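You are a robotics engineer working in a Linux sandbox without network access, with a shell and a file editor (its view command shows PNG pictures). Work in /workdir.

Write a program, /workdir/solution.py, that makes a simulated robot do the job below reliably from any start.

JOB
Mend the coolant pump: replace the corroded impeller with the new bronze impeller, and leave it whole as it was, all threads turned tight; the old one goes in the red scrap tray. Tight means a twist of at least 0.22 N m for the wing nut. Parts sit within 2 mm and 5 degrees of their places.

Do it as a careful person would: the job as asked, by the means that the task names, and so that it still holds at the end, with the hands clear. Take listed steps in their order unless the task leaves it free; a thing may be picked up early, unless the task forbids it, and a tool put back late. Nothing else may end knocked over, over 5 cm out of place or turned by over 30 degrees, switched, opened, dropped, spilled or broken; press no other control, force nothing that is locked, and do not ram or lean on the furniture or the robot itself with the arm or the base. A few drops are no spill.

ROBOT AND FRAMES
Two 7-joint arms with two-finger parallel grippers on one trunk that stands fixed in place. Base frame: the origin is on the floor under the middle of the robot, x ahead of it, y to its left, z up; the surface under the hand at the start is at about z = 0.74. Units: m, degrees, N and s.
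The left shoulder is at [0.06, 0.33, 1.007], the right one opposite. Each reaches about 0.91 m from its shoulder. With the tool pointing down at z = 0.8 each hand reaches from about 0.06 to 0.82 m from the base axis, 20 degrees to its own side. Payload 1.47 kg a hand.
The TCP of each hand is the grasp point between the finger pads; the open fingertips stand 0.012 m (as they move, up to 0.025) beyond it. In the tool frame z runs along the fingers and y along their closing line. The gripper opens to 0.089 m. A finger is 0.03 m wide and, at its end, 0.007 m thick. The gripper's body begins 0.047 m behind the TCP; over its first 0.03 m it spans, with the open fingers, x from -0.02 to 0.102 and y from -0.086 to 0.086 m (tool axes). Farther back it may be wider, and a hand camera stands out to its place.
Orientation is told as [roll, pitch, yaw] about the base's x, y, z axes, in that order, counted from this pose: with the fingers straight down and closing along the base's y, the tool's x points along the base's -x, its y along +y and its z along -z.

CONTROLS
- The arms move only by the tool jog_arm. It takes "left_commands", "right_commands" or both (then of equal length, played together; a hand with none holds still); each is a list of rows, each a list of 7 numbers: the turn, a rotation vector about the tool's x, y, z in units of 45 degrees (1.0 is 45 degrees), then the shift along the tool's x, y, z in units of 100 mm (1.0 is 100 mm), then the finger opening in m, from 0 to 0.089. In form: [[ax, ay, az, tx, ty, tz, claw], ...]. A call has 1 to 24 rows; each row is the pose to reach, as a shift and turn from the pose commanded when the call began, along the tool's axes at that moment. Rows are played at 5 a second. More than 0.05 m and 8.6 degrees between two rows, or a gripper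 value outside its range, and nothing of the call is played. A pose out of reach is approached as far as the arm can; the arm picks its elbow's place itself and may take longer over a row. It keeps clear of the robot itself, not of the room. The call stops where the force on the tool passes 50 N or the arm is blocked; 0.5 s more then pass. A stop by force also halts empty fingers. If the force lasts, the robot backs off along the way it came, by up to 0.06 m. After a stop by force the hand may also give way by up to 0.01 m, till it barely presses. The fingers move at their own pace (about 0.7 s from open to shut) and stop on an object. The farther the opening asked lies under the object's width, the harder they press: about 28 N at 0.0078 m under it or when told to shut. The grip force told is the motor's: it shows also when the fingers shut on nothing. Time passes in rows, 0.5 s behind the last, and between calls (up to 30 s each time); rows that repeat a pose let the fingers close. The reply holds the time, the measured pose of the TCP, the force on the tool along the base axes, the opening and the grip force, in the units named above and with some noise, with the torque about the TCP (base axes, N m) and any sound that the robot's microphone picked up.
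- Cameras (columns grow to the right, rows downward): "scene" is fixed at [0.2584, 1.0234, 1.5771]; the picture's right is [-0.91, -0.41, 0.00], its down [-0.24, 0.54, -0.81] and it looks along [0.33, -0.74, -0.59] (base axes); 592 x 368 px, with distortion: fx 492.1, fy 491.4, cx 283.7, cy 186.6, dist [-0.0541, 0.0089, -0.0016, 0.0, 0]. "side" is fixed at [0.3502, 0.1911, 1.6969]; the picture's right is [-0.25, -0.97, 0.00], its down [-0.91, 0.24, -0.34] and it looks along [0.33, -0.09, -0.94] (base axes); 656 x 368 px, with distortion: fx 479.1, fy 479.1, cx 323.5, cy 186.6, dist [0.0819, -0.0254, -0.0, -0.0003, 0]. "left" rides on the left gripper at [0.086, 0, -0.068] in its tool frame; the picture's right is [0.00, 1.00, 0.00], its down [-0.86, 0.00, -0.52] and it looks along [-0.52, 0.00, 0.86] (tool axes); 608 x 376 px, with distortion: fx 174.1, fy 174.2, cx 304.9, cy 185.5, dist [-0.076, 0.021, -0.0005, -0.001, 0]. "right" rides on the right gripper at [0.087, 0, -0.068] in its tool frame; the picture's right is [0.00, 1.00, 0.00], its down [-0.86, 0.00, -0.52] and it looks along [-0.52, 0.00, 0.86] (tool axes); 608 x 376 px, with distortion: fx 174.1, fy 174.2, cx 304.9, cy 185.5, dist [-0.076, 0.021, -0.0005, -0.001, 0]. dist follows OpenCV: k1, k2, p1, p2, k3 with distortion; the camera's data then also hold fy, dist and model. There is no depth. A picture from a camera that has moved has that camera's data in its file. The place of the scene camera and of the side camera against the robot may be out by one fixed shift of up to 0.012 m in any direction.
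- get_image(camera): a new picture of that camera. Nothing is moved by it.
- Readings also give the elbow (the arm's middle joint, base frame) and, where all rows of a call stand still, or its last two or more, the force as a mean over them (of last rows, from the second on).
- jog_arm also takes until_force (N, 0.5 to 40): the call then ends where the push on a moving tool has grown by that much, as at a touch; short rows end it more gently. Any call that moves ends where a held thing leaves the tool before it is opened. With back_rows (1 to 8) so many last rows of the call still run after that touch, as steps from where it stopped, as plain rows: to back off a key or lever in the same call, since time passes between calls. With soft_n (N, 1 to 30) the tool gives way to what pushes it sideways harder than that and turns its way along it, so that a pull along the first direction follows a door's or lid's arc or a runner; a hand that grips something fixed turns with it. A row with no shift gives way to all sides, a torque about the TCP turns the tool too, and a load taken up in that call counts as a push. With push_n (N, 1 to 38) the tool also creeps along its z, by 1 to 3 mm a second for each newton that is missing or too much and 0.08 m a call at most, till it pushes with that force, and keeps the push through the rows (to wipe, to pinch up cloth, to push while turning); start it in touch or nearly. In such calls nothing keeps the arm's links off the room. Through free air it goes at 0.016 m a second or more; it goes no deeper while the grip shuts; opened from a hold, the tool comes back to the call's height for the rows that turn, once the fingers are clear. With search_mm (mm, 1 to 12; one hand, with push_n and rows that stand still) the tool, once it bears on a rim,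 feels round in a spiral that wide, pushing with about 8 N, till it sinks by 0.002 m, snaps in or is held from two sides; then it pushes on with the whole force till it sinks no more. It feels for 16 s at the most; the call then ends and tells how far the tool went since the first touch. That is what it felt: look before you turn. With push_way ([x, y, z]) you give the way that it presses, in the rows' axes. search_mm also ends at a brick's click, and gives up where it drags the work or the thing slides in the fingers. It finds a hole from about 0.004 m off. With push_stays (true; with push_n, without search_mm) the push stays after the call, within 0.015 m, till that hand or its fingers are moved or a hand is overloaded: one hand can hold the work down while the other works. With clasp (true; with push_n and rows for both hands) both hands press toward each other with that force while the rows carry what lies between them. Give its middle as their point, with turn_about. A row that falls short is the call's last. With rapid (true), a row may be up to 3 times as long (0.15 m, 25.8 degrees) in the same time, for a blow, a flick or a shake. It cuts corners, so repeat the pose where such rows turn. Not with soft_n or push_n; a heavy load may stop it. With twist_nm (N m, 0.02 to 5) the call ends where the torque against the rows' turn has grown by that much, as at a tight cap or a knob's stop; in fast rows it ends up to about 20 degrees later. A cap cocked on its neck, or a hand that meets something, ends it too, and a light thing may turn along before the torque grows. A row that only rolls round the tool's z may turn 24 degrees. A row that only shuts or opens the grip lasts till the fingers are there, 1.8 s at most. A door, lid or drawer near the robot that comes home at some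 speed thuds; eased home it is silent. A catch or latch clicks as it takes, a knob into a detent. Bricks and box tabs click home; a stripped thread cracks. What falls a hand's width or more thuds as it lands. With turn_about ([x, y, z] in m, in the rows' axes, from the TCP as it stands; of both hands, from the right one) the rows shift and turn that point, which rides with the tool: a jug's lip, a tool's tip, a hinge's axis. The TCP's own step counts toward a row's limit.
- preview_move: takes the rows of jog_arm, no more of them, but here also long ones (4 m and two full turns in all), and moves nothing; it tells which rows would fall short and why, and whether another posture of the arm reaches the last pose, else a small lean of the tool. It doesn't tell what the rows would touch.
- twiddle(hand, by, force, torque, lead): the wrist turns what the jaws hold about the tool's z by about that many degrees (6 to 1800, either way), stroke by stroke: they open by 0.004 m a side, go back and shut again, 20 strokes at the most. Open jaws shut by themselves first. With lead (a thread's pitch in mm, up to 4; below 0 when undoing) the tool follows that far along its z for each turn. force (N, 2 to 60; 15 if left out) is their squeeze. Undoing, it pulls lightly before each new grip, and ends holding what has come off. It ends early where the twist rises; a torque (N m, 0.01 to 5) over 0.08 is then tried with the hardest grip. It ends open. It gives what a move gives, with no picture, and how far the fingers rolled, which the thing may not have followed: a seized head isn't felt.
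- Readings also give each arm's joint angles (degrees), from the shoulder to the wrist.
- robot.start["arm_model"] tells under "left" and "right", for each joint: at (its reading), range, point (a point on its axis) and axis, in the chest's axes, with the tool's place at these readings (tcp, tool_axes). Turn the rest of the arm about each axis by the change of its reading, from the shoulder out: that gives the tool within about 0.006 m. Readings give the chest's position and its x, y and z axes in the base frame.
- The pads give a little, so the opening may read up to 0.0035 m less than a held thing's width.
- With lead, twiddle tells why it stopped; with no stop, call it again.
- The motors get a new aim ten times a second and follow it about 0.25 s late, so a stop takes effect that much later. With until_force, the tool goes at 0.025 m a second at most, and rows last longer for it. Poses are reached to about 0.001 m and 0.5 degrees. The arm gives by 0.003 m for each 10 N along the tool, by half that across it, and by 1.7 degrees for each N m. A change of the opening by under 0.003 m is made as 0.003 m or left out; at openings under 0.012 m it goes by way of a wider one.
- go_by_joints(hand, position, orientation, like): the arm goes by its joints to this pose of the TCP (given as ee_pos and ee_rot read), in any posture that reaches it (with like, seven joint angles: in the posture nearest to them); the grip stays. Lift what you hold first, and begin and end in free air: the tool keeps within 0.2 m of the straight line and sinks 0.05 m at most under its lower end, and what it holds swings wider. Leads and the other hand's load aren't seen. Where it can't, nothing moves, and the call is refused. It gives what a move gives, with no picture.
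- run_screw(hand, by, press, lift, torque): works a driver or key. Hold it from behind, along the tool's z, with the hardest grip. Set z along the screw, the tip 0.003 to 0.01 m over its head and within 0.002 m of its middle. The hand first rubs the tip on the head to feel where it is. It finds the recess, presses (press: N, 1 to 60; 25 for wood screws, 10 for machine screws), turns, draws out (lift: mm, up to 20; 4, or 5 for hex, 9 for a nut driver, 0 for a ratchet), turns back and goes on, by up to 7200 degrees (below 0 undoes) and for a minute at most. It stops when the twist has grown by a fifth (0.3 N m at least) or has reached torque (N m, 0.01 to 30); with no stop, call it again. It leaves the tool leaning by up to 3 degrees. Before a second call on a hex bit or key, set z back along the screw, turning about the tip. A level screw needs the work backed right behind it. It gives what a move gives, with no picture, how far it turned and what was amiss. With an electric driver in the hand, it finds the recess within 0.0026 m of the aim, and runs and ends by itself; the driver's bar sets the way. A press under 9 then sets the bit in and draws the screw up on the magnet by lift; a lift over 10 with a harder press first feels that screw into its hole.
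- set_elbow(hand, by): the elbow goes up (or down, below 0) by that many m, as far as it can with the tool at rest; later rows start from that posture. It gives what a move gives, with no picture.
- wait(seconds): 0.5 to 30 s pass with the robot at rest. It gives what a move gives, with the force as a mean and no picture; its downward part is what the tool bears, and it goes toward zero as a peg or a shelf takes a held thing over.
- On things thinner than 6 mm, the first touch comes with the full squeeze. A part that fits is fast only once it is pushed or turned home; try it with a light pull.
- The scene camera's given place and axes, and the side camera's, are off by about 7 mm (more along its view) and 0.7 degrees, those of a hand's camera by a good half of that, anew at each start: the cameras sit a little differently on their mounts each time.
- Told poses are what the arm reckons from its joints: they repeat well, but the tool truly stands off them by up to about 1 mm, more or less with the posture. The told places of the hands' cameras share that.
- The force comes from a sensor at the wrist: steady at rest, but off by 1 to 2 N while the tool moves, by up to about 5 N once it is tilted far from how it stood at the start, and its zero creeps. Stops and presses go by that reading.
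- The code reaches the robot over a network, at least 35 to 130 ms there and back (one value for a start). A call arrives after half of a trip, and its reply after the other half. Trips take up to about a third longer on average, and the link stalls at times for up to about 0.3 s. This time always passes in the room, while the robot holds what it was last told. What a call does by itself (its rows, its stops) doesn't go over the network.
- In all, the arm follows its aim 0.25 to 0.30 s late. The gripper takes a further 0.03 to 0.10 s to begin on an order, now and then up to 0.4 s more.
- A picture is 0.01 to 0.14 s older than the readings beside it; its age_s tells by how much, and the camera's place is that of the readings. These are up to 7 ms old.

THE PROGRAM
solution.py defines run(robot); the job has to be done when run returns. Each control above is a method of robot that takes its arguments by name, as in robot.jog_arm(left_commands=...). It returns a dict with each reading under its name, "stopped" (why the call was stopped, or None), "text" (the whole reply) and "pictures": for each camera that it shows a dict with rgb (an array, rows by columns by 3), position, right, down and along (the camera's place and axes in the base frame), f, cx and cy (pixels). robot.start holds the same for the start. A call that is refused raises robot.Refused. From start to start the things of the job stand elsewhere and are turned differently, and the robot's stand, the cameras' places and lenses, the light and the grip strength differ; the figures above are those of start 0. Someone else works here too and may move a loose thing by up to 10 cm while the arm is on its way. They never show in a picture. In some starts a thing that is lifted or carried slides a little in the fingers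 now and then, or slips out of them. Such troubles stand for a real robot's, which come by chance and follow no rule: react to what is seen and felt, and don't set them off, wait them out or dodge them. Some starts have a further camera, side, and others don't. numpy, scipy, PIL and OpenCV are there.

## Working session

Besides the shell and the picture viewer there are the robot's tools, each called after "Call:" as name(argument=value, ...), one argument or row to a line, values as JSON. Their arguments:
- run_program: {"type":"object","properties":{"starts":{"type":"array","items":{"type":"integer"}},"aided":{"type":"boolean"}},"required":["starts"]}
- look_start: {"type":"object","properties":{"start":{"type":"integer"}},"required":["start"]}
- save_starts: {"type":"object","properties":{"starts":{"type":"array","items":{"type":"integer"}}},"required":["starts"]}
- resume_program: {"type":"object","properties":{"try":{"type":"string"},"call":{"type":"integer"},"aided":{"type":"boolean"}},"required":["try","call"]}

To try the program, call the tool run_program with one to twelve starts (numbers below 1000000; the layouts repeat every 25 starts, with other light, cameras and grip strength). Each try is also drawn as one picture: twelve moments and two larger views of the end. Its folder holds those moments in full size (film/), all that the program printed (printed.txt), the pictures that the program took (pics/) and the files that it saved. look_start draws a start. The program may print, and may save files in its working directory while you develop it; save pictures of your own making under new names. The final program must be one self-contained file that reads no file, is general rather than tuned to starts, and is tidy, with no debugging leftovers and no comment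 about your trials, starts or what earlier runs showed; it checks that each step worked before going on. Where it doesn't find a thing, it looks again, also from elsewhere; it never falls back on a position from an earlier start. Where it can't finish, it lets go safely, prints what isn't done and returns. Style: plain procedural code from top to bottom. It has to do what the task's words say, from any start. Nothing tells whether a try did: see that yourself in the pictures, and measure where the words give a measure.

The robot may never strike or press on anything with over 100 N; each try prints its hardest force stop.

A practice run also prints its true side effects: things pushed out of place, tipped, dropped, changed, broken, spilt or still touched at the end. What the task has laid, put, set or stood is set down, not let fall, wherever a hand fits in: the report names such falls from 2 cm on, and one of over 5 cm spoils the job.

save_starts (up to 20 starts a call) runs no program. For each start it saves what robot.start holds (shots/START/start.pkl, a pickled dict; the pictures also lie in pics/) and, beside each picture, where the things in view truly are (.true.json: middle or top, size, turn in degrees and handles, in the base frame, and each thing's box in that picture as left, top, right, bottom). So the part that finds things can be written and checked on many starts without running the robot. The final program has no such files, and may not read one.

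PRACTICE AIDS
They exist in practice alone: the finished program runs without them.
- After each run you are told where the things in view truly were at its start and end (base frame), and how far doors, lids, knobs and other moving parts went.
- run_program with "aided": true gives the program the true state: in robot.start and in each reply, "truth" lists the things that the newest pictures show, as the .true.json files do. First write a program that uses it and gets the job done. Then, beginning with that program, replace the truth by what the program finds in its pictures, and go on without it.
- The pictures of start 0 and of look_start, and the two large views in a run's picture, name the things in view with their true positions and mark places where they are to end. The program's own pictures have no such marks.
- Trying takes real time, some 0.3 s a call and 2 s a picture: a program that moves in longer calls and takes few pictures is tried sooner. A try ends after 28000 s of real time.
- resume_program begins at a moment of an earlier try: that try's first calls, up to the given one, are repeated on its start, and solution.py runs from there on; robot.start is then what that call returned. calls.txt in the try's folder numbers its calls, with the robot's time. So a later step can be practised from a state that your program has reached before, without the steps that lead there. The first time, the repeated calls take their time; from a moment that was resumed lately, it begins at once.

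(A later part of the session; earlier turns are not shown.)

```bash
cd /workdir/runs; for s in 115 123; do echo == $s; grep -v -E "  fit| look " 040_start$s/log.txt | grep -B9 -A12 "PRINT the" | cut -c1-210; done
```

```text
== 115
 366.9 #135   fingers 0.000 l [576.6 73.3 821.7|13.8 -0.6 -0.5] F [0.9, -2.4, 0.2] T [0.04, -0.03, 0.0] o 0.016 26.6
 374.5 #142   grip [0.1 0.0 -2.1|2339.8 0.0 -0.0] -> [0.1 0.0 -2.1|2339.8 0.0 -0.0] 
 379.2 #144   lower True sank 9.9 l [483.7 239.9 742.3|23.8 0.1 0.1] F [0.1, 0.0, 0.2] T [0.01, -0.01, -0.01] o 0.016 26.9
 380.5 #145   fingers 0.046 l [483.7 239.9 742.2|23.8 0.1 0.1] F [-0.1, 0.0, 0.1] T [0.01, -0.01, -0.01] o 0.046 0.1
 381.3 #146   released wing nut [483.8 240.0 740.2|2363.6 0.1 0.1] 
 381.3 #146 STEP park
 381.3 #146   plan cover [609.9 130.8 804.1|-0.2 0.0 0.0] ('left', '[609.9 130.8 820.1|10.1 0.0 0.0]', '[620.0 332.0 756.1|30.1 0.0 0.0]') cpu 0.1
 390.7 #153   fingers 0.000 l [610.2 130.8 820.2|10.1 -0.2 -0.0] F [0.4, -0.5, 0.3] T [0.12, -0.03, -0.03] o 0.0431 26.6
 398.4 #159   grip [-0.4 0.0 -16.1|-10.3 0.2 0.0] -> [-0.4 0.0 -16.1|-10.3 0.2 0.0] 
 400.2 #160 PRINT the cover found no level footing; trying again
 400.2 #160 RECOVER [0.0424, 0.03] []
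 406.9 #167   grip [-0.4 0.0 -16.1|-10.3 0.2 0.0] -> [1.0 0.8 -34.8|-14.5 0.2 0.1] 
 409.7 #168   lower True sank 16.8 l [580.4 460.6 774.4|43.8 -0.3 0.0] F [0.6, 0.1, -1.7] T [-0.03, 0.05, 0.0] o 0.0424 24.5
 410.9 #169   fingers 0.068 l [580.4 460.6 774.4|43.8 -0.3 0.0] F [0.3, 0.1, 0.3] T [0.0, 0.06, -0.01] o 0.0684 0.0
 411.8 #170   released cover [580.6 461.7 739.6|29.3 -0.2 0.3] 
 412.8 #171   fingers 0.080 l [579.8 460.7 799.8|43.9 -0.3 0.0] F [0.3, 0.2, -0.1] T [-0.02, 0.04, -0.01] o 0.0804 0.1
 414.2 #172   plan cover [580.6 461.7 739.6|29.3 -0.2 0.3] ('left', '[580.7 461.7 755.6|44.2 -0.2 0.3]', '[580.0 460.0 756.1|44.2 0.0 0.0]') cpu 0.1
 418.5 #177   located cover True [580.8 461.9 740.0|29.1 -0.1 0.1] 
 423.5 #180   fingers 0.000 l [581.4 461.9 755.9|44.4 -0.3 0.0] F [-0.7, 0.4, 0.7] T [-0.03, 0.11, -0.02] o 0.0424 27.4
 429.2 #187   grip [-0.3 0.0 -15.9|-15.3 0.2 -0.1] -> [-0.3 0.0 -15.9|-15.3 0.2 -0.1] 
 434.2 #189   lower True sank 10.1 l [580.8 461.0 755.9|44.9 -0.3 0.0] F [0.2, 0.0, -2.4] T [0.03, 0.02, -0.01] o 0.0424 26.7
 435.4 #190   fingers 0.068 l [579.8 460.7 756.1|44.8 -0.3 0.0] F [0.1, 0.0, 0.0] T [0.02, 0.02, -0.01] o 0.068 0.0
== 123
 464.5 #203   grip [-0.3 -0.0 -16.0|-44.7 -0.1 0.4] -> [-1.9 0.6 -15.4|-43.6 0.5 -0.0] 
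 471.0 #205   lower True sank 31.7 l [610.4 79.2 799.6|283.9 -0.2 0.7] F [-0.5, -0.2, -2.1] T [0.02, -0.07, 0.01] o 0.0231 27.7
 472.0 #206   fingers 0.045 l [610.5 79.2 799.8|283.4 -0.1 0.6] F [0.1, -0.2, 0.2] T [0.03, 0.0, 0.0] o 0.0448 0.1
 472.8 #207   released bronze impeller [610.3 81.2 784.2|240.3 -0.1 0.1] 
 474.4 #210 STEP fit_into_pump
 474.4 #210   plan cover [488.4 -144.1 739.5|-20.0 0.1 0.1] ('left', '[488.5 -144.2 755.5|-7.9 0.1 0.1]', '[610.4 81.1 819.9|12.0 0.0 0.0]') cpu 0.1
 480.7 #215   located cover True [487.9 -144.5 739.7|-20.1 0.0 0.1] 
 485.6 #218   fingers 0.000 l [488.1 -144.2 755.7|-7.9 0.0 0.1] F [-0.1, -0.4, 0.7] T [0.08, -0.06, -0.01] o 0.0427 27.8
 487.6 #221    !! jog_arm ['stopped in row 3 (left hand): the held thing left the tool; the commanded pose is now the measured one']
 488.8 #221 PRINT the cover slipped out of the fingers; trying again
 488.8 #221 RECOVER [0.008, 0.0451] []
 491.0 #223   fingers 0.046 l [487.5 -144.5 857.1|-7.8 0.2 0.1] F [0.2, -0.1, 0.3] T [0.01, 0.03, 0.0] o 0.0455 0.0
 500.9 #235   FOUND cover [489.3 -144.3 739.6|-22.9 0.0 -0.1] True 
 500.9 #235   plan cover [489.3 -144.3 739.6|-22.9 0.0 -0.1] ('left', '[489.3 -144.3 755.6|-7.9 0.0 -0.1]', '[610.4 81.1 819.9|15.0 0.0 0.0]') cpu 0.1
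 515.2 #239   located cover True [489.6 -144.5 739.6|-22.9 0.1 0.1] 
 520.0 #242   fingers 0.000 l [489.5 -145.0 755.1|-7.7 -0.1 -0.2] F [0.3, -0.2, 0.5] T [-0.13, -0.06, 0.01] o 0.0423 28.3
 522.0 #245    !! jog_arm ['stopped in row 3 (left hand): the held thing left the tool; the commanded pose is now the measured one']
 523.4 #245 PRINT the cover slipped out of the fingers; trying again
 523.4 #245 RECOVER [0.0, 0.0451] []
 525.6 #247   fingers 0.046 l [489.4 -144.9 857.0|-7.7 0.2 -0.0] F [0.1, -0.2, 0.6] T [0.02, 0.0, 0.0] o 0.0458 0.0
 535.5 #259   FOUND cover [490.8 -148.7 739.8|-22.7 0.0 -0.0] True 
 535.5 #259   plan cover [490.8 -148.7 739.8|-22.7 0.0 -0.0] ('left', '[490.8 -148.7 755.8|-8.0 0.0 -0.0]', '[610.4 81.1 819.9|14.7 0.0 0.0]') cpu 0.1
 549.2 #263   located cover True [491.2 -148.8 739.8|-22.8 0.1 0.1] 
 553.6 #266   fingers 0.000 l [491.1 -149.2 755.4|-7.9 0.1 -0.0] F [0.3, 0.0, 0.1] T [-0.06, 0.09, 0.02] o 0.0423 27.8
 561.2 #273   grip [0.1 0.0 -15.6|-14.9 -0.0 0.1] -> [0.1 0.0 -15.6|-14.9 -0.0 0.1] 
 566.9 #275   lower True sank 26.0 l [611.0 80.9 819.5|15.0 0.1 -0.2] F [-0.2, 0.0, -1.7] T [-0.05, -0.08, 0.01] o 0.0423 28.0
 567.9 #276   fingers 0.068 l [610.1 81.0 819.9|15.0 0.1 -0.2] F [0.1, 0.0, 0.4] T [0.0, 0.0, 0.01] o 0.0679 0.0
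 568.9 #277   released cover [611.1 80.9 803.9|0.1 0.1 -0.1] 
 570.5 #280 STEP refit_nut
 570.5 #280   plan wing nut [463.9 59.9 740.3|2338.0 0.1 0.2] ('left', '[463.9 59.9 742.3|-2.0 0.1 0.2]', '[676.4 81.0 821.4|9.9 0.0 0.0]') cpu 0.0
```

```bash
cd /workdir/runs; for s in 112 118 120; do echo == $s; grep -v -E "  fit| look " 040_start$s/log.txt | grep -B5 -A6 "PRINT the" | cut -c1-210; done
```

```text
== 112
 709.7 #310 STEP refit_nut
 709.7 #310   plan wing nut [540.4 196.0 740.1|2361.5 -0.1 0.0] ('left', '[540.4 196.0 742.1|21.5 -0.1 0.0]', '[628.1 23.2 821.4|30.0 0.0 0.0]') cpu 0.0
 714.8 #315   located wing nut True [540.3 195.8 739.8|2361.7 0.0 0.0] 
 719.1 #318   fingers 0.000 l [540.2 195.6 742.0|21.5 -0.1 0.1] F [-0.1, 0.2, 0.1] T [-0.02, -0.01, 0.02] o 0.016 27.6
 720.2 #320    !! jog_arm ['stopped in row 2 (left hand): the held thing left the tool; the commanded pose is now the measured one']
 721.5 #320 PRINT the wing nut slipped out of the fingers; trying again
 721.5 #320 RECOVER [0.0, 0.0299] []
 723.9 #322   fingers 0.046 l [540.2 195.7 776.9|21.5 -0.1 0.1] F [0.0, 0.0, 0.2] T [0.01, 0.01, 0.01] o 0.0459 0.0
 735.4 #334   FOUND wing nut [540.9 195.3 740.2|2377.4 0.0 0.0] True 
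 735.4 #334   plan wing nut [540.9 195.3 740.2|2377.4 0.0 0.0] ('left', '[540.9 195.3 745.3|37.4 7.3 -9.5]', '[628.1 23.2 824.5|30.0 6.0 -10.4]') cpu 0.2
 744.5 #338   located wing nut True [540.6 195.4 739.9|2376.3 0.0 0.0] 
 748.6 #341   fingers 0.000 l [540.3 195.8 744.8|36.3 7.1 -9.5] F [-0.4, -0.1, 0.5] T [0.0, -0.05, 0.01] o 0.016 27.8
== 118
 482.2 #229 STEP refit_nut
 482.2 #229   plan wing nut [512.3 -75.5 740.3|2331.2 0.0 0.3] ('right', '[512.4 -75.5 742.8|-8.8 0.3 2.3]', '[725.8 -69.8 821.9|-150.2 1.0 -1.7]') cpu 0.4
 486.1 #233   located wing nut True [512.8 -75.6 739.9|2336.9 0.0 0.0] 
 490.1 #236   fingers 0.000 r [512.8 -75.2 742.6|-3.3 0.1 2.2] F [0.2, 0.8, -0.5] T [-0.12, 0.01, 0.02] o 0.016 28.2
 491.1 #238    !! jog_arm ['stopped in row 2 (right hand): the held thing left the tool; the commanded pose is now the measured one']
 492.2 #238 PRINT the wing nut slipped out of the fingers; trying again
 492.2 #238 RECOVER [0.03, 0.0] []
 494.4 #240   fingers 0.046 r [513.0 -75.2 777.5|-3.3 0.1 2.2] F [0.1, 0.8, -0.8] T [-0.13, 0.01, 0.02] o 0.046 0.0
 527.7 #261   FOUND wing nut [513.1 -107.8 740.1|2254.2 0.0 0.0] True 
 527.7 #261   plan wing nut [513.1 -107.8 740.1|2254.2 0.0 0.0] ('right', '[513.1 -107.8 737.1|-265.8 0.0 0.0]', '[512.0 -76.0 736.9|-5.8 0.0 0.0]') cpu 0.0
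 539.0 #267   fingers 0.000 r [513.4 -107.8 739.6|-265.8 0.0 0.0] F [0.3, 0.3, 2.7] T [-0.13, 0.02, 0.01] o 0.0384 25.3
 554.2 #274   lower True sank 32.2 r [459.9 160.8 752.7|-129.2 48.1 -39.2] F [0.7, 0.8, 0.2] T [0.01, -0.05, -0.03] o 0.0384 25.1
== 120
 490.6 #232 STEP refit_nut
 490.6 #232   plan wing nut [463.7 51.9 740.2|2337.9 -0.1 -0.1] ('left', '[463.7 51.9 742.2|-2.1 -0.1 -0.1]', '[675.2 81.0 821.0|10.1 0.0 0.0]') cpu 0.0
 494.2 #236   located wing nut True [463.8 51.7 739.5|2341.3 0.0 0.0] 
 498.1 #239   fingers 0.000 l [463.7 52.2 741.5|1.4 -0.1 -0.0] F [0.3, 0.5, 0.0] T [-0.04, 0.02, 0.0] o 0.0161 27.8
 500.1 #242    !! jog_arm ['stopped in row 4 (left hand): the held thing left the tool; the commanded pose is now the measured one']
 501.3 #242 PRINT the wing nut slipped out of the fingers; trying again
 501.3 #242 RECOVER [0.0, 0.0451] []
 503.5 #244   fingers 0.046 l [463.7 52.1 845.8|1.4 -0.1 -0.0] F [0.1, 0.6, 0.0] T [-0.06, 0.0, -0.01] o 0.0458 0.1
 535.2 #265   FOUND wing nut [470.9 82.4 740.0|2426.3 0.0 0.0] True 
 535.2 #265   plan wing nut [470.9 82.4 740.0|2426.3 0.0 0.0] ('left', '[470.9 82.4 742.6|266.3 22.0 -1.4]', '[464.0 52.0 742.1|-3.7 1.4 22.0]') cpu 0.1
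 554.4 #271   fingers 0.000 l [471.9 75.7 751.7|266.2 21.6 -1.8] F [-1.7, -4.5, 14.3] T [0.0, 0.14, 0.04] o 0.0143 22.0
 555.4 #273    !! jog_arm ['stopped in row 2 (left hand): the held thing left the tool; the commanded pose is now the measured one']
 556.3 #273 PRINT the wing nut slipped out of the fingers; trying again
 556.3 #273 RECOVER [0.0, 0.0451] []
 558.4 #275   fingers 0.046 l [470.5 82.7 776.9|266.3 22.2 -1.3] F [0.8, 0.4, -0.3] T [0.0, 0.08, 0.03] o 0.0458 0.1
 570.9 #287   FOUND wing nut [472.1 96.7 739.6|2419.4 0.0 0.0] True 
 570.9 #287   plan wing nut [472.1 96.7 739.6|2419.4 0.0 0.0] ('left', '[472.1 96.7 741.7|259.4 19.7 -3.7]', '[464.0 52.0 741.6|-0.6 0.2 20.0]') cpu 0.2
 589.4 #293   fingers 0.000 l [476.5 93.0 749.4|259.5 19.2 -4.5] F [2.0, -2.0, 11.5] T [0.07, -0.14, -0.02] o 0.0175 27.5
 604.1 #300   lower True sank 31.2 l [480.5 -151.6 753.2|131.1 -46.9 -40.9] F [0.3, -1.0, -0.6] T [0.0, -0.08, 0.04] o 0.0175 27.8
```

Call:
run_program(
  starts=[124,125,126,127,128,129,130,131,132,133,134,135],
)

```text
start 124: the program ran to its end; ended at 965 s after 478 calls; force stops 0; side effects: none; picture: runs/041_start124/film.png
truly, at the start (base frame, m): bronze impeller middle [0.672, 0.3, 0.754], turned 103.0 degrees; pump cover middle [0.621, 0.08, 0.824], turned -90.0 degrees; wing nut middle [0.676, 0.08, 0.822], turned -90.0 degrees; wing nut middle [0.577, 0.137, 0.822], turned -90.0 degrees; wing nut middle [0.577, 0.023, 0.822], turned -90.0 degrees; corroded impeller middle [0.61, 0.08, 0.797], turned -90.0 degrees; scrap top [0.531, -0.19, 0.744], turned -53.0 degrees; red scrap tray middle [0.531, -0.19, 0.755], turned -53.0 degrees
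truly, at the end (base frame, m): bronze impeller middle [0.61, 0.081, 0.797], turned 90.0 degrees; pump cover middle [0.622, 0.081, 0.824], turned -90.0 degrees; wing nut middle [0.676, 0.08, 0.822], turned -29.0 degrees; wing nut middle [0.577, 0.137, 0.822], turned 67.0 degrees; wing nut middle [0.577, 0.023, 0.822], turned 176.0 degrees; corroded impeller middle [0.53, -0.19, 0.758], turned -132.0 degrees; scrap top [0.531, -0.19, 0.744], turned -53.0 degrees; red scrap tray middle [0.531, -0.19, 0.755], turned -53.0 degrees
The pump is mended.

start 125: the program ran to its end; ended at 942 s after 467 calls; force stops 0; side effects: none; picture: runs/041_start125/film.png
truly, at the start (base frame, m): bronze impeller middle [0.711, 0.372, 0.754], turned -107.0 degrees; pump cover middle [0.671, 0.13, 0.824], turned -90.0 degrees; wing nut middle [0.726, 0.13, 0.822], turned -90.0 degrees; wing nut middle [0.627, 0.187, 0.822], turned -90.0 degrees; wing nut middle [0.627, 0.073, 0.822], turned -90.0 degrees; corroded impeller middle [0.66, 0.13, 0.797], turned -90.0 degrees; scrap top [0.677, -0.083, 0.744], turned -102.0 degrees
truly, at the end (base frame, m): bronze impeller middle [0.66, 0.131, 0.797], turned -150.0 degrees; pump cover middle [0.672, 0.13, 0.824], turned -90.0 degrees; wing nut middle [0.726, 0.13, 0.822], turned 160.0 degrees; wing nut middle [0.627, 0.187, 0.822], turned 79.0 degrees; wing nut middle [0.627, 0.073, 0.822], turned 163.0 degrees; corroded impeller middle [0.676, -0.083, 0.758], turned 18.0 degrees; scrap top [0.677, -0.083, 0.744], turned -102.0 degrees
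The pump is mended.

start 126: the program ran to its end; ended at 903 s after 448 calls; force stops 0; side effects: none; picture: runs/041_start126/film.png
truly, at the start (base frame, m): bronze impeller middle [0.637, 0.302, 0.754], turned -11.0 degrees; pump cover middle [0.671, 0.13, 0.824], turned -90.0 degrees; wing nut middle [0.726, 0.13, 0.822], turned -90.0 degrees; wing nut middle [0.627, 0.187, 0.822], turned -90.0 degrees; wing nut middle [0.627, 0.073, 0.822], turned -90.0 degrees; corroded impeller middle [0.66, 0.13, 0.797], turned -90.0 degrees; scrap top [0.589, -0.033, 0.744], turned -83.0 degrees; red scrap tray middle [0.589, -0.033, 0.755], turned -83.0 degrees
truly, at the end (base frame, m): bronze impeller middle [0.66, 0.13, 0.797], turned -30.0 degrees; pump cover middle [0.672, 0.13, 0.824], turned -90.0 degrees; wing nut middle [0.726, 0.13, 0.822], turned 166.0 degrees; wing nut middle [0.627, 0.187, 0.822], turned 83.0 degrees; wing nut middle [0.627, 0.073, 0.822], turned 170.0 degrees; corroded impeller middle [0.594, -0.032, 0.758], turned -113.0 degrees; scrap top [0.589, -0.033, 0.744], turned -83.0 degrees
The pump is mended.

start 127: the program ran to its end; ended at 961 s after 455 calls; force stops 0; side effects: none; picture: runs/041_start127/film.png
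truly, at the start (base frame, m): bronze impeller middle [0.612, 0.16, 0.754], turned -44.0 degrees; pump cover middle [0.622, -0.02, 0.824], turned -90.0 degrees; wing nut middle [0.676, -0.02, 0.822], turned -90.0 degrees; wing nut middle [0.577, 0.037, 0.822], turned -90.0 degrees; wing nut middle [0.577, -0.077, 0.822], turned -90.0 degrees; corroded impeller middle [0.61, -0.02, 0.797], turned -90.0 degrees; scrap top [0.71, -0.244, 0.744], turned -96.0 degrees; red scrap tray middle [0.71, -0.244, 0.755], turned -96.0 degrees
truly, at the end (base frame, m): bronze impeller middle [0.61, -0.019, 0.797], turned -30.0 degrees; pump cover middle [0.621, -0.019, 0.824], turned -90.0 degrees; wing nut middle [0.676, -0.02, 0.822], turned 141.0 degrees; wing nut middle [0.577, 0.037, 0.822], turned 108.0 degrees; wing nut middle [0.577, -0.077, 0.822], turned -148.0 degrees; corroded impeller middle [0.714, -0.245, 0.758], turned -100.0 degrees; scrap top [0.71, -0.244, 0.744], turned -96.0 degrees
The pump is mended.

start 128: the program ran to its end; ended at 918 s after 451 calls; force stops 0; side effects: none; picture: runs/041_start128/film.png
truly, at the start (base frame, m): bronze impeller middle [0.527, 0.133, 0.754], turned -95.0 degrees; pump cover middle [0.672, -0.07, 0.824], turned -90.0 degrees; wing nut middle [0.726, -0.07, 0.822], turned -90.0 degrees; wing nut middle [0.627, -0.013, 0.822], turned -90.0 degrees; wing nut middle [0.627, -0.127, 0.822], turned -90.0 degrees; corroded impeller middle [0.66, -0.07, 0.797], turned -90.0 degrees; scrap top [0.688, -0.251, 0.744], turned -95.0 degrees; red scrap tray middle [0.688, -0.251, 0.755], turned -95.0 degrees
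truly, at the end (base frame, m): bronze impeller middle [0.66, -0.07, 0.797], turned -149.0 degrees; pump cover middle [0.672, -0.069, 0.824], turned -90.0 degrees; wing nut middle [0.726, -0.07, 0.822], turned -64.0 degrees; wing nut middle [0.627, -0.013, 0.822], turned 113.0 degrees; wing nut middle [0.627, -0.127, 0.822], turned -155.0 degrees; corroded impeller middle [0.69, -0.251, 0.758], turned -95.0 degrees; scrap top [0.688, -0.251, 0.744], turned -95.0 degrees
The pump is mended.

start 129: the program ran to its end; ended at 926 s after 475 calls; force stops 0; side effects: none; picture: runs/041_start129/film.png
truly, at the start (base frame, m): bronze impeller middle [0.737, -0.015, 0.754], turned -109.0 degrees; pump cover middle [0.622, -0.07, 0.824], turned -90.0 degrees; wing nut middle [0.676, -0.07, 0.822], turned -90.0 degrees; wing nut middle [0.577, -0.013, 0.822], turned -90.0 degrees; wing nut middle [0.577, -0.127, 0.822], turned -90.0 degrees; corroded impeller middle [0.61, -0.07, 0.797], turned -90.0 degrees; scrap top [0.638, -0.288, 0.744], turned -114.0 degrees; red scrap tray middle [0.638, -0.288, 0.755], turned -114.0 degrees
truly, at the end (base frame, m): bronze impeller middle [0.61, -0.07, 0.797], turned 29.0 degrees; pump cover middle [0.622, -0.071, 0.824], turned -90.0 degrees; wing nut middle [0.676, -0.07, 0.822], turned 132.0 degrees; wing nut middle [0.577, -0.013, 0.822], turned 110.0 degrees; wing nut middle [0.577, -0.127, 0.822], turned -148.0 degrees; corroded impeller middle [0.641, -0.29, 0.758], turned -94.0 degrees; scrap top [0.638, -0.288, 0.744], turned -114.0 degrees
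the corroded impeller slipped out of the fingers; trying again
The pump is mended.

start 130: the program ran to its end; ended at 987 s after 473 calls; force stops 0; side effects: none; picture: runs/041_start130/film.png
truly, at the start (base frame, m): bronze impeller middle [0.706, 0.14, 0.754], turned -150.0 degrees; pump cover middle [0.671, -0.02, 0.824], turned -90.0 degrees; wing nut middle [0.726, -0.02, 0.822], turned -90.0 degrees; wing nut middle [0.627, 0.037, 0.822], turned -90.0 degrees; wing nut middle [0.627, -0.077, 0.822], turned -90.0 degrees; corroded impeller middle [0.66, -0.02, 0.797], turned -90.0 degrees; scrap top [0.681, -0.258, 0.744], turned -78.0 degrees
truly, at the end (base frame, m): bronze impeller middle [0.66, -0.02, 0.797], turned -150.0 degrees; pump cover middle [0.671, -0.02, 0.824], turned -90.0 degrees; wing nut middle [0.726, -0.02, 0.822], turned -4.0 degrees; wing nut middle [0.627, 0.037, 0.822], turned 117.0 degrees; wing nut middle [0.627, -0.077, 0.822], turned -146.0 degrees; corroded impeller middle [0.681, -0.258, 0.758], turned -99.0 degrees; scrap top [0.681, -0.258, 0.744], turned -78.0 degrees
the grip missed a wing nut; trying again
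The pump is mended.

start 131: the program ran to its end; ended at 964 s after 473 calls; force stops 0; side effects: none; picture: runs/041_start131/film.png
truly, at the start (base frame, m): bronze impeller middle [0.725, -0.04, 0.754], turned -110.0 degrees; pump cover middle [0.621, -0.02, 0.824], turned -90.0 degrees; wing nut middle [0.676, -0.02, 0.822], turned -90.0 degrees; wing nut middle [0.577, 0.037, 0.822], turned -90.0 degrees; wing nut middle [0.577, -0.077, 0.822], turned -90.0 degrees; corroded impeller middle [0.61, -0.02, 0.797], turned -90.0 degrees; scrap top [0.612, -0.251, 0.744], turned -102.0 degrees
truly, at the end (base frame, m): bronze impeller middle [0.61, -0.02, 0.797], turned 29.0 degrees; pump cover middle [0.622, -0.02, 0.824], turned -90.0 degrees; wing nut middle [0.676, -0.02, 0.822], turned 132.0 degrees; wing nut middle [0.577, 0.037, 0.822], turned 113.0 degrees; wing nut middle [0.577, -0.077, 0.822], turned -144.0 degrees; corroded impeller middle [0.613, -0.251, 0.758], turned -92.0 degrees; scrap top [0.612, -0.251, 0.744], turned -102.0 degrees; red scrap tray middle [0.612, -0.251, 0.755], turned -102.0 degrees
the cover slipped out of the fingers; trying again
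The pump is mended.

start 132: the program ran to its end; ended at 997 s after 490 calls; force stops 0; side effects: none; picture: runs/041_start132/film.png
truly, at the start (base frame, m): bronze impeller middle [0.68, 0.21, 0.754], turned -72.0 degrees; pump cover middle [0.621, 0.08, 0.824], turned -90.0 degrees; wing nut middle [0.676, 0.08, 0.822], turned -90.0 degrees; wing nut middle [0.577, 0.137, 0.822], turned -90.0 degrees; wing nut middle [0.577, 0.023, 0.822], turned -90.0 degrees; corroded impeller middle [0.61, 0.08, 0.797], turned -90.0 degrees; scrap top [0.607, -0.238, 0.744], turned -67.0 degrees; red scrap tray middle [0.607, -0.238, 0.755], turned -67.0 degrees
truly, at the end (base frame, m): bronze impeller middle [0.61, 0.08, 0.797], turned -89.0 degrees; pump cover middle [0.622, 0.079, 0.824], turned -90.0 degrees; wing nut middle [0.676, 0.08, 0.822], turned 141.0 degrees; wing nut middle [0.577, 0.137, 0.822], turned 78.0 degrees; wing nut middle [0.577, 0.023, 0.822], turned 170.0 degrees; corroded impeller middle [0.607, -0.237, 0.758], turned -97.0 degrees; scrap top [0.607, -0.238, 0.744], turned -67.0 degrees; red scrap tray middle [0.607, -0.238, 0.755], turned -67.0 degrees
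the cover slipped out of the fingers; trying again
The pump is mended.

start 133: the program ran to its end; ended at 957 s after 460 calls; force stops 0; side effects: none; picture: runs/041_start133/film.png
truly, at the start (base frame, m): bronze impeller middle [0.423, 0.23, 0.754], turned 29.0 degrees; pump cover middle [0.621, 0.08, 0.824], turned -90.0 degrees; wing nut middle [0.676, 0.08, 0.822], turned -90.0 degrees; wing nut middle [0.577, 0.137, 0.822], turned -90.0 degrees; wing nut middle [0.577, 0.023, 0.822], turned -90.0 degrees; corroded impeller middle [0.61, 0.08, 0.797], turned -90.0 degrees; scrap top [0.64, -0.201, 0.744], turned -81.0 degrees; red scrap tray middle [0.64, -0.201, 0.755], turned -81.0 degrees
truly, at the end (base frame, m): bronze impeller middle [0.61, 0.08, 0.797], turned 30.0 degrees; pump cover middle [0.622, 0.08, 0.824], turned -90.0 degrees; wing nut middle [0.676, 0.08, 0.822], turned 150.0 degrees; wing nut middle [0.577, 0.137, 0.822], turned 83.0 degrees; wing nut middle [0.577, 0.023, 0.822], turned 171.0 degrees; corroded impeller middle [0.64, -0.2, 0.758], turned -90.0 degrees; scrap top [0.64, -0.201, 0.744], turned -81.0 degrees
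The pump is mended.

start 134: the program ran to its end; ended at 979 s after 489 calls; force stops 0; side effects: none; picture: runs/041_start134/film.png
truly, at the start (base frame, m): bronze impeller middle [0.59, 0.204, 0.754], turned -75.0 degrees; pump cover middle [0.621, 0.03, 0.824], turned -90.0 degrees; wing nut middle [0.676, 0.03, 0.822], turned -90.0 degrees; wing nut middle [0.577, 0.087, 0.822], turned -90.0 degrees; wing nut middle [0.577, -0.027, 0.822], turned -90.0 degrees; corroded impeller middle [0.61, 0.03, 0.797], turned -90.0 degrees; scrap top [0.651, -0.287, 0.744], turned -79.0 degrees
truly, at the end (base frame, m): bronze impeller middle [0.61, 0.03, 0.797], turned -90.0 degrees; pump cover middle [0.621, 0.029, 0.824], turned -90.0 degrees; wing nut middle [0.676, 0.03, 0.822], turned 149.0 degrees; wing nut middle [0.577, 0.087, 0.822], turned 21.0 degrees; wing nut middle [0.577, -0.027, 0.822], turned 177.0 degrees; corroded impeller middle [0.651, -0.287, 0.758], turned -99.0 degrees; scrap top [0.651, -0.287, 0.744], turned -79.0 degrees
the wing nut slipped out of the fingers; trying again
The pump is mended.

start 135: the program ran to its end; ended at 953 s after 471 calls; force stops 0; side effects: none; picture: runs/041_start135/film.png
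truly, at the start (base frame, m): bronze impeller middle [0.595, 0.103, 0.754], turned 59.0 degrees; pump cover middle [0.622, -0.07, 0.824], turned -90.0 degrees; wing nut middle [0.676, -0.07, 0.822], turned -90.0 degrees; wing nut middle [0.577, -0.013, 0.822], turned -90.0 degrees; wing nut middle [0.577, -0.127, 0.822], turned -90.0 degrees; corroded impeller middle [0.61, -0.07, 0.797], turned -90.0 degrees; scrap top [0.601, -0.283, 0.744], turned -62.0 degrees; red scrap tray middle [0.601, -0.283, 0.755], turned -62.0 degrees
truly, at the end (base frame, m): bronze impeller middle [0.61, -0.07, 0.797], turned 30.0 degrees; pump cover middle [0.621, -0.071, 0.824], turned -90.0 degrees; wing nut middle [0.676, -0.07, 0.822], turned 132.0 degrees; wing nut middle [0.577, -0.013, 0.822], turned 110.0 degrees; wing nut middle [0.577, -0.127, 0.822], turned -143.0 degrees; corroded impeller middle [0.601, -0.283, 0.758], turned -93.0 degrees; scrap top [0.601, -0.283, 0.744], turned -62.0 degrees; red scrap tray middle [0.601, -0.283, 0.755], turned -62.0 degrees
the wing nut slipped out of the fingers; trying again
The pump is mended.
```

```bash
cd /workdir/runs; for s in 130; do echo == $s; grep -v -E " look " 041_start$s/log.txt | sed -n '/STEP make_snug/,$p' | cut -c1-190; done
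```

```text
== 130
 829.8 #350 STEP make_snug
 836.8 #356    !! jog_arm ['stopped in row 10 (right hand): the torque grew by the amount asked; the commanded pose is now the measured one']
 842.0 #358   fingers 0.046 r [726.5 -19.5 819.0|-183.1 2.6 -5.3] F [-0.8, -0.1, -0.1] T [0.0, -0.13, 0.0] o 0.0455 0.0
 842.0 #358   spin -720 (0.1,) -> True turned -84 wing 0 
 842.0 #358       r [726.5 -19.5 819.0|-183.1 2.6 -5.3] F [-0.8, -0.1, -0.1] T [0.0, -0.13, 0.0] o 0.0455 0.0
 842.0 #358 STEP make_snug
 848.9 #365    !! jog_arm ['stopped in row 8 (right hand): the torque grew by the amount asked; the commanded pose is now the measured one']
 853.7 #367   fingers 0.046 r [627.4 37.1 816.7|-213.2 0.1 0.1] F [-0.7, -0.4, 0.2] T [0.05, -0.1, 0.0] o 0.0455 0.2
 853.7 #367   spin -720 (0.1,) -> True turned -55 wing -30 
 853.7 #367       r [627.4 37.1 816.7|-213.2 0.1 0.1] F [-0.7, -0.4, 0.2] T [0.05, -0.1, 0.0] o 0.0455 0.2
 853.7 #367 STEP make_snug
 861.7 #374    !! jog_arm ['stopped in row 8 (right hand): the torque grew by the amount asked; the commanded pose is now the measured one']
 866.4 #376   fingers 0.046 r [627.6 -76.4 817.0|-124.2 0.3 -0.3] F [-0.9, -0.3, 0.4] T [0.04, -0.15, 0.0] o 0.0455 0.1
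 866.4 #376   spin -720 (0.1,) -> True turned -65 wing 59 
 866.4 #376       r [627.6 -76.4 817.0|-124.2 0.3 -0.3] F [-0.9, -0.3, 0.4] T [0.04, -0.15, 0.0] o 0.0455 0.1
 866.4 #376 STEP tighten
 874.9 #383   fingers 0.000 r [726.9 -19.9 823.8|-180.0 2.4 -5.7] F [-2.4, -0.9, 5.1] T [-0.02, -0.13, -0.01] o 0.0059 27.6
 876.6 #384   fingers 0.046 r [726.8 -19.8 823.9|-180.0 2.2 -5.8] F [-0.7, -0.2, 0.0] T [0.01, -0.12, 0.0] o 0.0455 0.1
 886.6 #394      fit wing nut [725.3 -19.6 812.5|-1.6 -0.4 -0.1] d [-0.4  0.6  0.3] q 0.56 
 886.6 #394      fit wing nut [725.2 -19.6 812.6|-1.6 -0.3 -0.1] d [-0.5  0.6 -3.4] q 0.59 
 886.6 #394      fit wing nut [725.4 -19.9 818.8|70.5 -0.9 -0.4] d [-0.2  0.3 -0.9] q 0.16 
 886.6 #394 PRINT the grip missed a wing nut; trying again
 886.6 #394 RECOVER [0.0455, 0.0794] []
 893.5 #399   fingers 0.000 r [725.5 -19.8 817.8|-181.6 2.6 -5.1] F [-3.5, 0.1, 0.5] T [-0.02, -0.12, 0.0] o 0.0161 28.0
 901.2 #404   fingers 0.046 r [726.1 -19.5 817.4|-205.6 2.3 -5.4] F [-1.1, -0.2, 0.3] T [0.02, -0.17, 0.0] o 0.0465 0.1
 901.2 #404 STEP tighten
 910.8 #410   fingers 0.000 r [626.8 37.6 816.6|-30.4 0.1 0.0] F [-1.8, -1.1, 0.6] T [0.01, -0.15, 0.0] o 0.0161 27.6
 923.9 #422   fingers 0.046 r [627.2 37.4 816.6|-82.2 0.2 0.0] F [-0.9, -0.5, 0.1] T [0.07, -0.14, 0.0] o 0.0465 0.1
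 923.9 #422 STEP tighten
 931.1 #428   fingers 0.000 r [627.3 -77.2 817.0|-121.3 0.2 -0.0] F [1.9, -1.4, 0.2] T [0.05, -0.13, -0.03] o 0.0161 28.0
 941.3 #437   fingers 0.046 r [627.0 -77.2 817.0|-160.3 0.1 -0.3] F [-1.1, -0.3, 0.2] T [0.03, -0.17, 0.0] o 0.0465 0.0
 941.3 #437 STEP tighten
 948.6 #443   fingers 0.000 r [726.4 -19.8 818.7|-184.7 2.6 -5.3] F [-0.1, 1.6, 0.1] T [0.01, -0.14, 0.02] o 0.0161 27.6
 952.2 #446   fingers 0.046 r [726.5 -20.3 818.3|-200.5 2.6 -5.3] F [-1.0, -0.4, 0.1] T [0.04, -0.15, 0.0] o 0.0458 0.1
 952.2 #446 STEP tighten
 960.2 #452   fingers 0.000 r [627.0 37.8 816.2|-61.2 -0.1 0.0] F [-0.9, 0.0, 0.2] T [0.09, -0.2, 0.02] o 0.0161 28.3
 965.7 #457   fingers 0.046 r [627.3 37.7 817.3|-85.4 0.0 0.0] F [-0.8, -0.5, 0.2] T [0.07, -0.14, -0.01] o 0.0465 0.1
 965.7 #457 STEP tighten
 973.0 #463   fingers 0.000 r [627.0 -77.5 816.1|-140.3 -0.2 -0.1] F [1.3, -1.9, 0.3] T [0.06, -0.12, -0.04] o 0.0161 27.6
 979.5 #469   fingers 0.046 r [625.9 -76.6 816.4|-168.2 0.1 -0.3] F [-0.9, -0.3, 0.2] T [0.03, -0.15, 0.0] o 0.0465 0.0
 979.5 #469 PRINT The pump is mended.
 979.5 #469 RECOVER [0.0455, 0.0465] []
 980.6 #470   fingers 0.058 r [625.9 -76.6 816.4|-168.2 0.1 -0.3] F [-0.9, -0.3, 0.1] T [0.03, -0.16, -0.01] o 0.0584 0.0
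```

```bash
cd /workdir/runs; for s in 134 128; do echo == $s; grep -v -E " look |  fit" 041_start$s/log.txt | sed -n '/STEP make_snug/,$p' | grep -E "spin|fingers 0.046" | cut -c1-150; done; grep -v -E " look |  fit" 041_start134/log.txt | grep -B4 -A12 "PRINT the" | cut -c1-170
```

```text
== 134
 860.2 #392   fingers 0.046 l [675.7 29.9 816.7|158.7 -0.1 0.1] F [-0.5, -0.6, 0.0] T [0.09, -0.07, 0.02] o 0.0459 0.1
 860.2 #392   spin -720 (0.1,) -> True turned -83 wing -18 
 872.4 #401   fingers 0.046 l [576.9 86.6 817.3|35.4 0.0 -0.2] F [-0.6, -0.3, 0.1] T [0.06, -0.08, 0.01] o 0.0459 0.1
 872.4 #401   spin -720 (0.1,) -> True turned -126 wing 38 
 885.2 #410   fingers 0.046 l [576.8 -26.7 816.7|190.6 0.2 -0.1] F [-0.7, -0.6, 0.2] T [0.09, -0.1, 0.0] o 0.0459 0.1
 885.2 #410   spin -720 (0.1,) -> True turned -71 wing 14 
 902.3 #424   fingers 0.046 l [675.8 30.0 816.6|130.2 0.2 0.1] F [-0.3, -0.5, 0.1] T [0.09, -0.04, 0.01] o 0.0462 0.1
 917.9 #438   fingers 0.046 l [576.9 86.1 816.7|182.5 0.1 0.1] F [0.0, -0.5, 0.1] T [0.08, 0.01, 0.01] o 0.0462 0.1
 934.8 #452   fingers 0.046 l [576.5 -27.6 816.7|157.9 0.3 0.1] F [-0.3, -0.5, 0.1] T [0.08, -0.04, 0.0] o 0.0462 0.1
 947.8 #463   fingers 0.046 l [676.1 30.0 816.6|127.6 0.1 0.1] F [-0.2, -0.3, 0.2] T [0.06, -0.03, 0.01] o 0.0462 0.1
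 960.4 #474   fingers 0.046 l [576.7 86.3 816.7|179.5 0.1 0.1] F [-0.6, -0.4, 0.1] T [0.07, -0.07, 0.01] o 0.0462 0.1
 972.7 #485   fingers 0.046 l [576.9 -27.4 816.8|154.6 -0.1 0.3] F [-0.3, -0.4, 0.3] T [0.08, -0.05, 0.0] o 0.0462 0.1
== 128
 797.0 #352   fingers 0.046 r [726.3 -69.2 818.2|-237.8 0.8 -1.9] F [-0.2, 0.1, 0.4] T [-0.01, -0.03, 0.0] o 0.046 0.1
 797.0 #352   spin -720 (0.1,) -> True turned -140 wing -55 
 808.8 #361   fingers 0.046 r [627.3 -12.6 817.0|-221.8 0.1 -0.1] F [-0.1, 0.2, 0.6] T [-0.03, -0.03, 0.0] o 0.046 0.0
 808.8 #361   spin -720 (0.1,) -> True turned -64 wing -39 
 821.0 #370   fingers 0.046 r [627.2 -127.3 818.1|-140.9 0.1 0.1] F [-0.2, 0.2, 0.4] T [-0.02, -0.04, 0.0] o 0.0456 0.1
 821.0 #370   spin -720 (0.1,) -> True turned -72 wing 42 
 835.4 #383   fingers 0.046 r [726.0 -69.8 818.1|-82.9 0.9 -1.9] F [-0.1, 0.0, 0.9] T [0.0, -0.01, 0.0] o 0.0464 0.0
 854.3 #399   fingers 0.046 r [627.2 -12.7 817.5|-83.1 -0.0 0.3] F [0.0, -0.1, 0.4] T [0.01, 0.0, -0.01] o 0.0464 0.1
 871.2 #413   fingers 0.046 r [627.1 -125.8 816.8|-173.6 0.3 0.0] F [0.1, 0.0, 0.2] T [0.0, 0.01, 0.0] o 0.0464 0.1
 884.5 #424   fingers 0.046 r [726.4 -69.5 818.2|-86.2 0.6 -1.9] F [0.3, 0.4, 0.7] T [-0.07, 0.04, 0.01] o 0.0456 0.1
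 897.8 #436   fingers 0.046 r [627.4 -12.4 817.7|-89.8 0.2 0.1] F [0.0, -0.1, 0.8] T [0.02, -0.01, 0.01] o 0.0464 0.0
 911.5 #447   fingers 0.046 r [627.4 -126.8 817.3|-175.6 -0.3 -0.3] F [-0.1, 0.0, 0.6] T [-0.01, -0.02, -0.01] o 0.0464 0.1
 138.1 #51       l [676.1 29.3 816.9|209.1 -0.1 0.0] F [0.0, -0.3, 0.3] T [0.05, 0.0, -0.01] o 0.0456 0.1
 138.1 #51   plan wing nut [675.8 29.3 819.3|2354.0 -0.1 -1.1] ('left', '[675.8 29.3 821.3|14.0 -0.1 -1.1]', '[464.0 4.0 741.8|-6.0 0.0 0.0]') cpu 0.1
 146.4 #57   fingers 0.000 l [675.2 29.6 820.9|14.1 -0.0 -1.1] F [-0.2, 0.8, 0.2] T [-0.01, 0.03, 0.0] o 0.016 27.9
 149.6 #61    !! jog_arm ['heard: thud', 'stopped in row 9 (left hand): the held thing left the tool; the commanded pose is now the measured one']
 152.0 #61 PRINT the wing nut slipped out of the fingers; trying again
 152.0 #61 RECOVER [0.0, 0.0299] []
 188.1 #83   FOUND wing nut [500.7 6.7 739.0|2382.6 0.0 0.0] True 
 188.1 #83   plan wing nut [500.7 6.7 739.0|2382.6 0.0 0.0] ('left', '[500.7 6.7 747.1|42.6 16.2 -17.7]', '[464.0 4.0 747.9|-7.4 -3.1 -23.8]') cpu 0.2
 205.7 #87   located wing nut True [500.6 7.1 740.0|2382.3 0.0 0.0] 
 209.2 #90   fingers 0.000 l [500.4 5.0 751.0|42.1 16.1 -17.8] F [0.1, -2.7, 4.5] T [0.24, 0.09, 0.11] o 0.0037 25.3
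 215.8 #97   grip [-3.1 0.0 -10.6|2340.2 0.0 24.0] -> [-3.1 0.0 -10.6|2340.2 0.0 24.0] 
 220.6 #99   lower True sank 9.7 l [462.6 4.2 751.1|-7.5 -3.1 -23.9] F [0.6, -1.9, 0.7] T [0.28, 0.1, 0.12] o 0.0037 26.0
 221.8 #100   fingers 0.046 l [462.6 4.2 751.1|-7.5 -3.0 -23.9] F [0.4, -1.9, 0.2] T [0.25, 0.08, 0.12] o 0.0459 0.0
 222.6 #101   released wing nut [464.1 4.0 740.1|2332.7 -0.0 -0.1] 
 222.6 #101 STEP remove_nut
 305.1 #123   fingers 0.046 l [577.1 86.8 817.0|209.7 -0.0 0.2] F [-0.1, 0.1, 0.1] T [0.0, -0.01, -0.01] o 0.0462 0.1
 305.1 #123   spin 2445 (1.2,) -> False turned 2445 wing 15 
```

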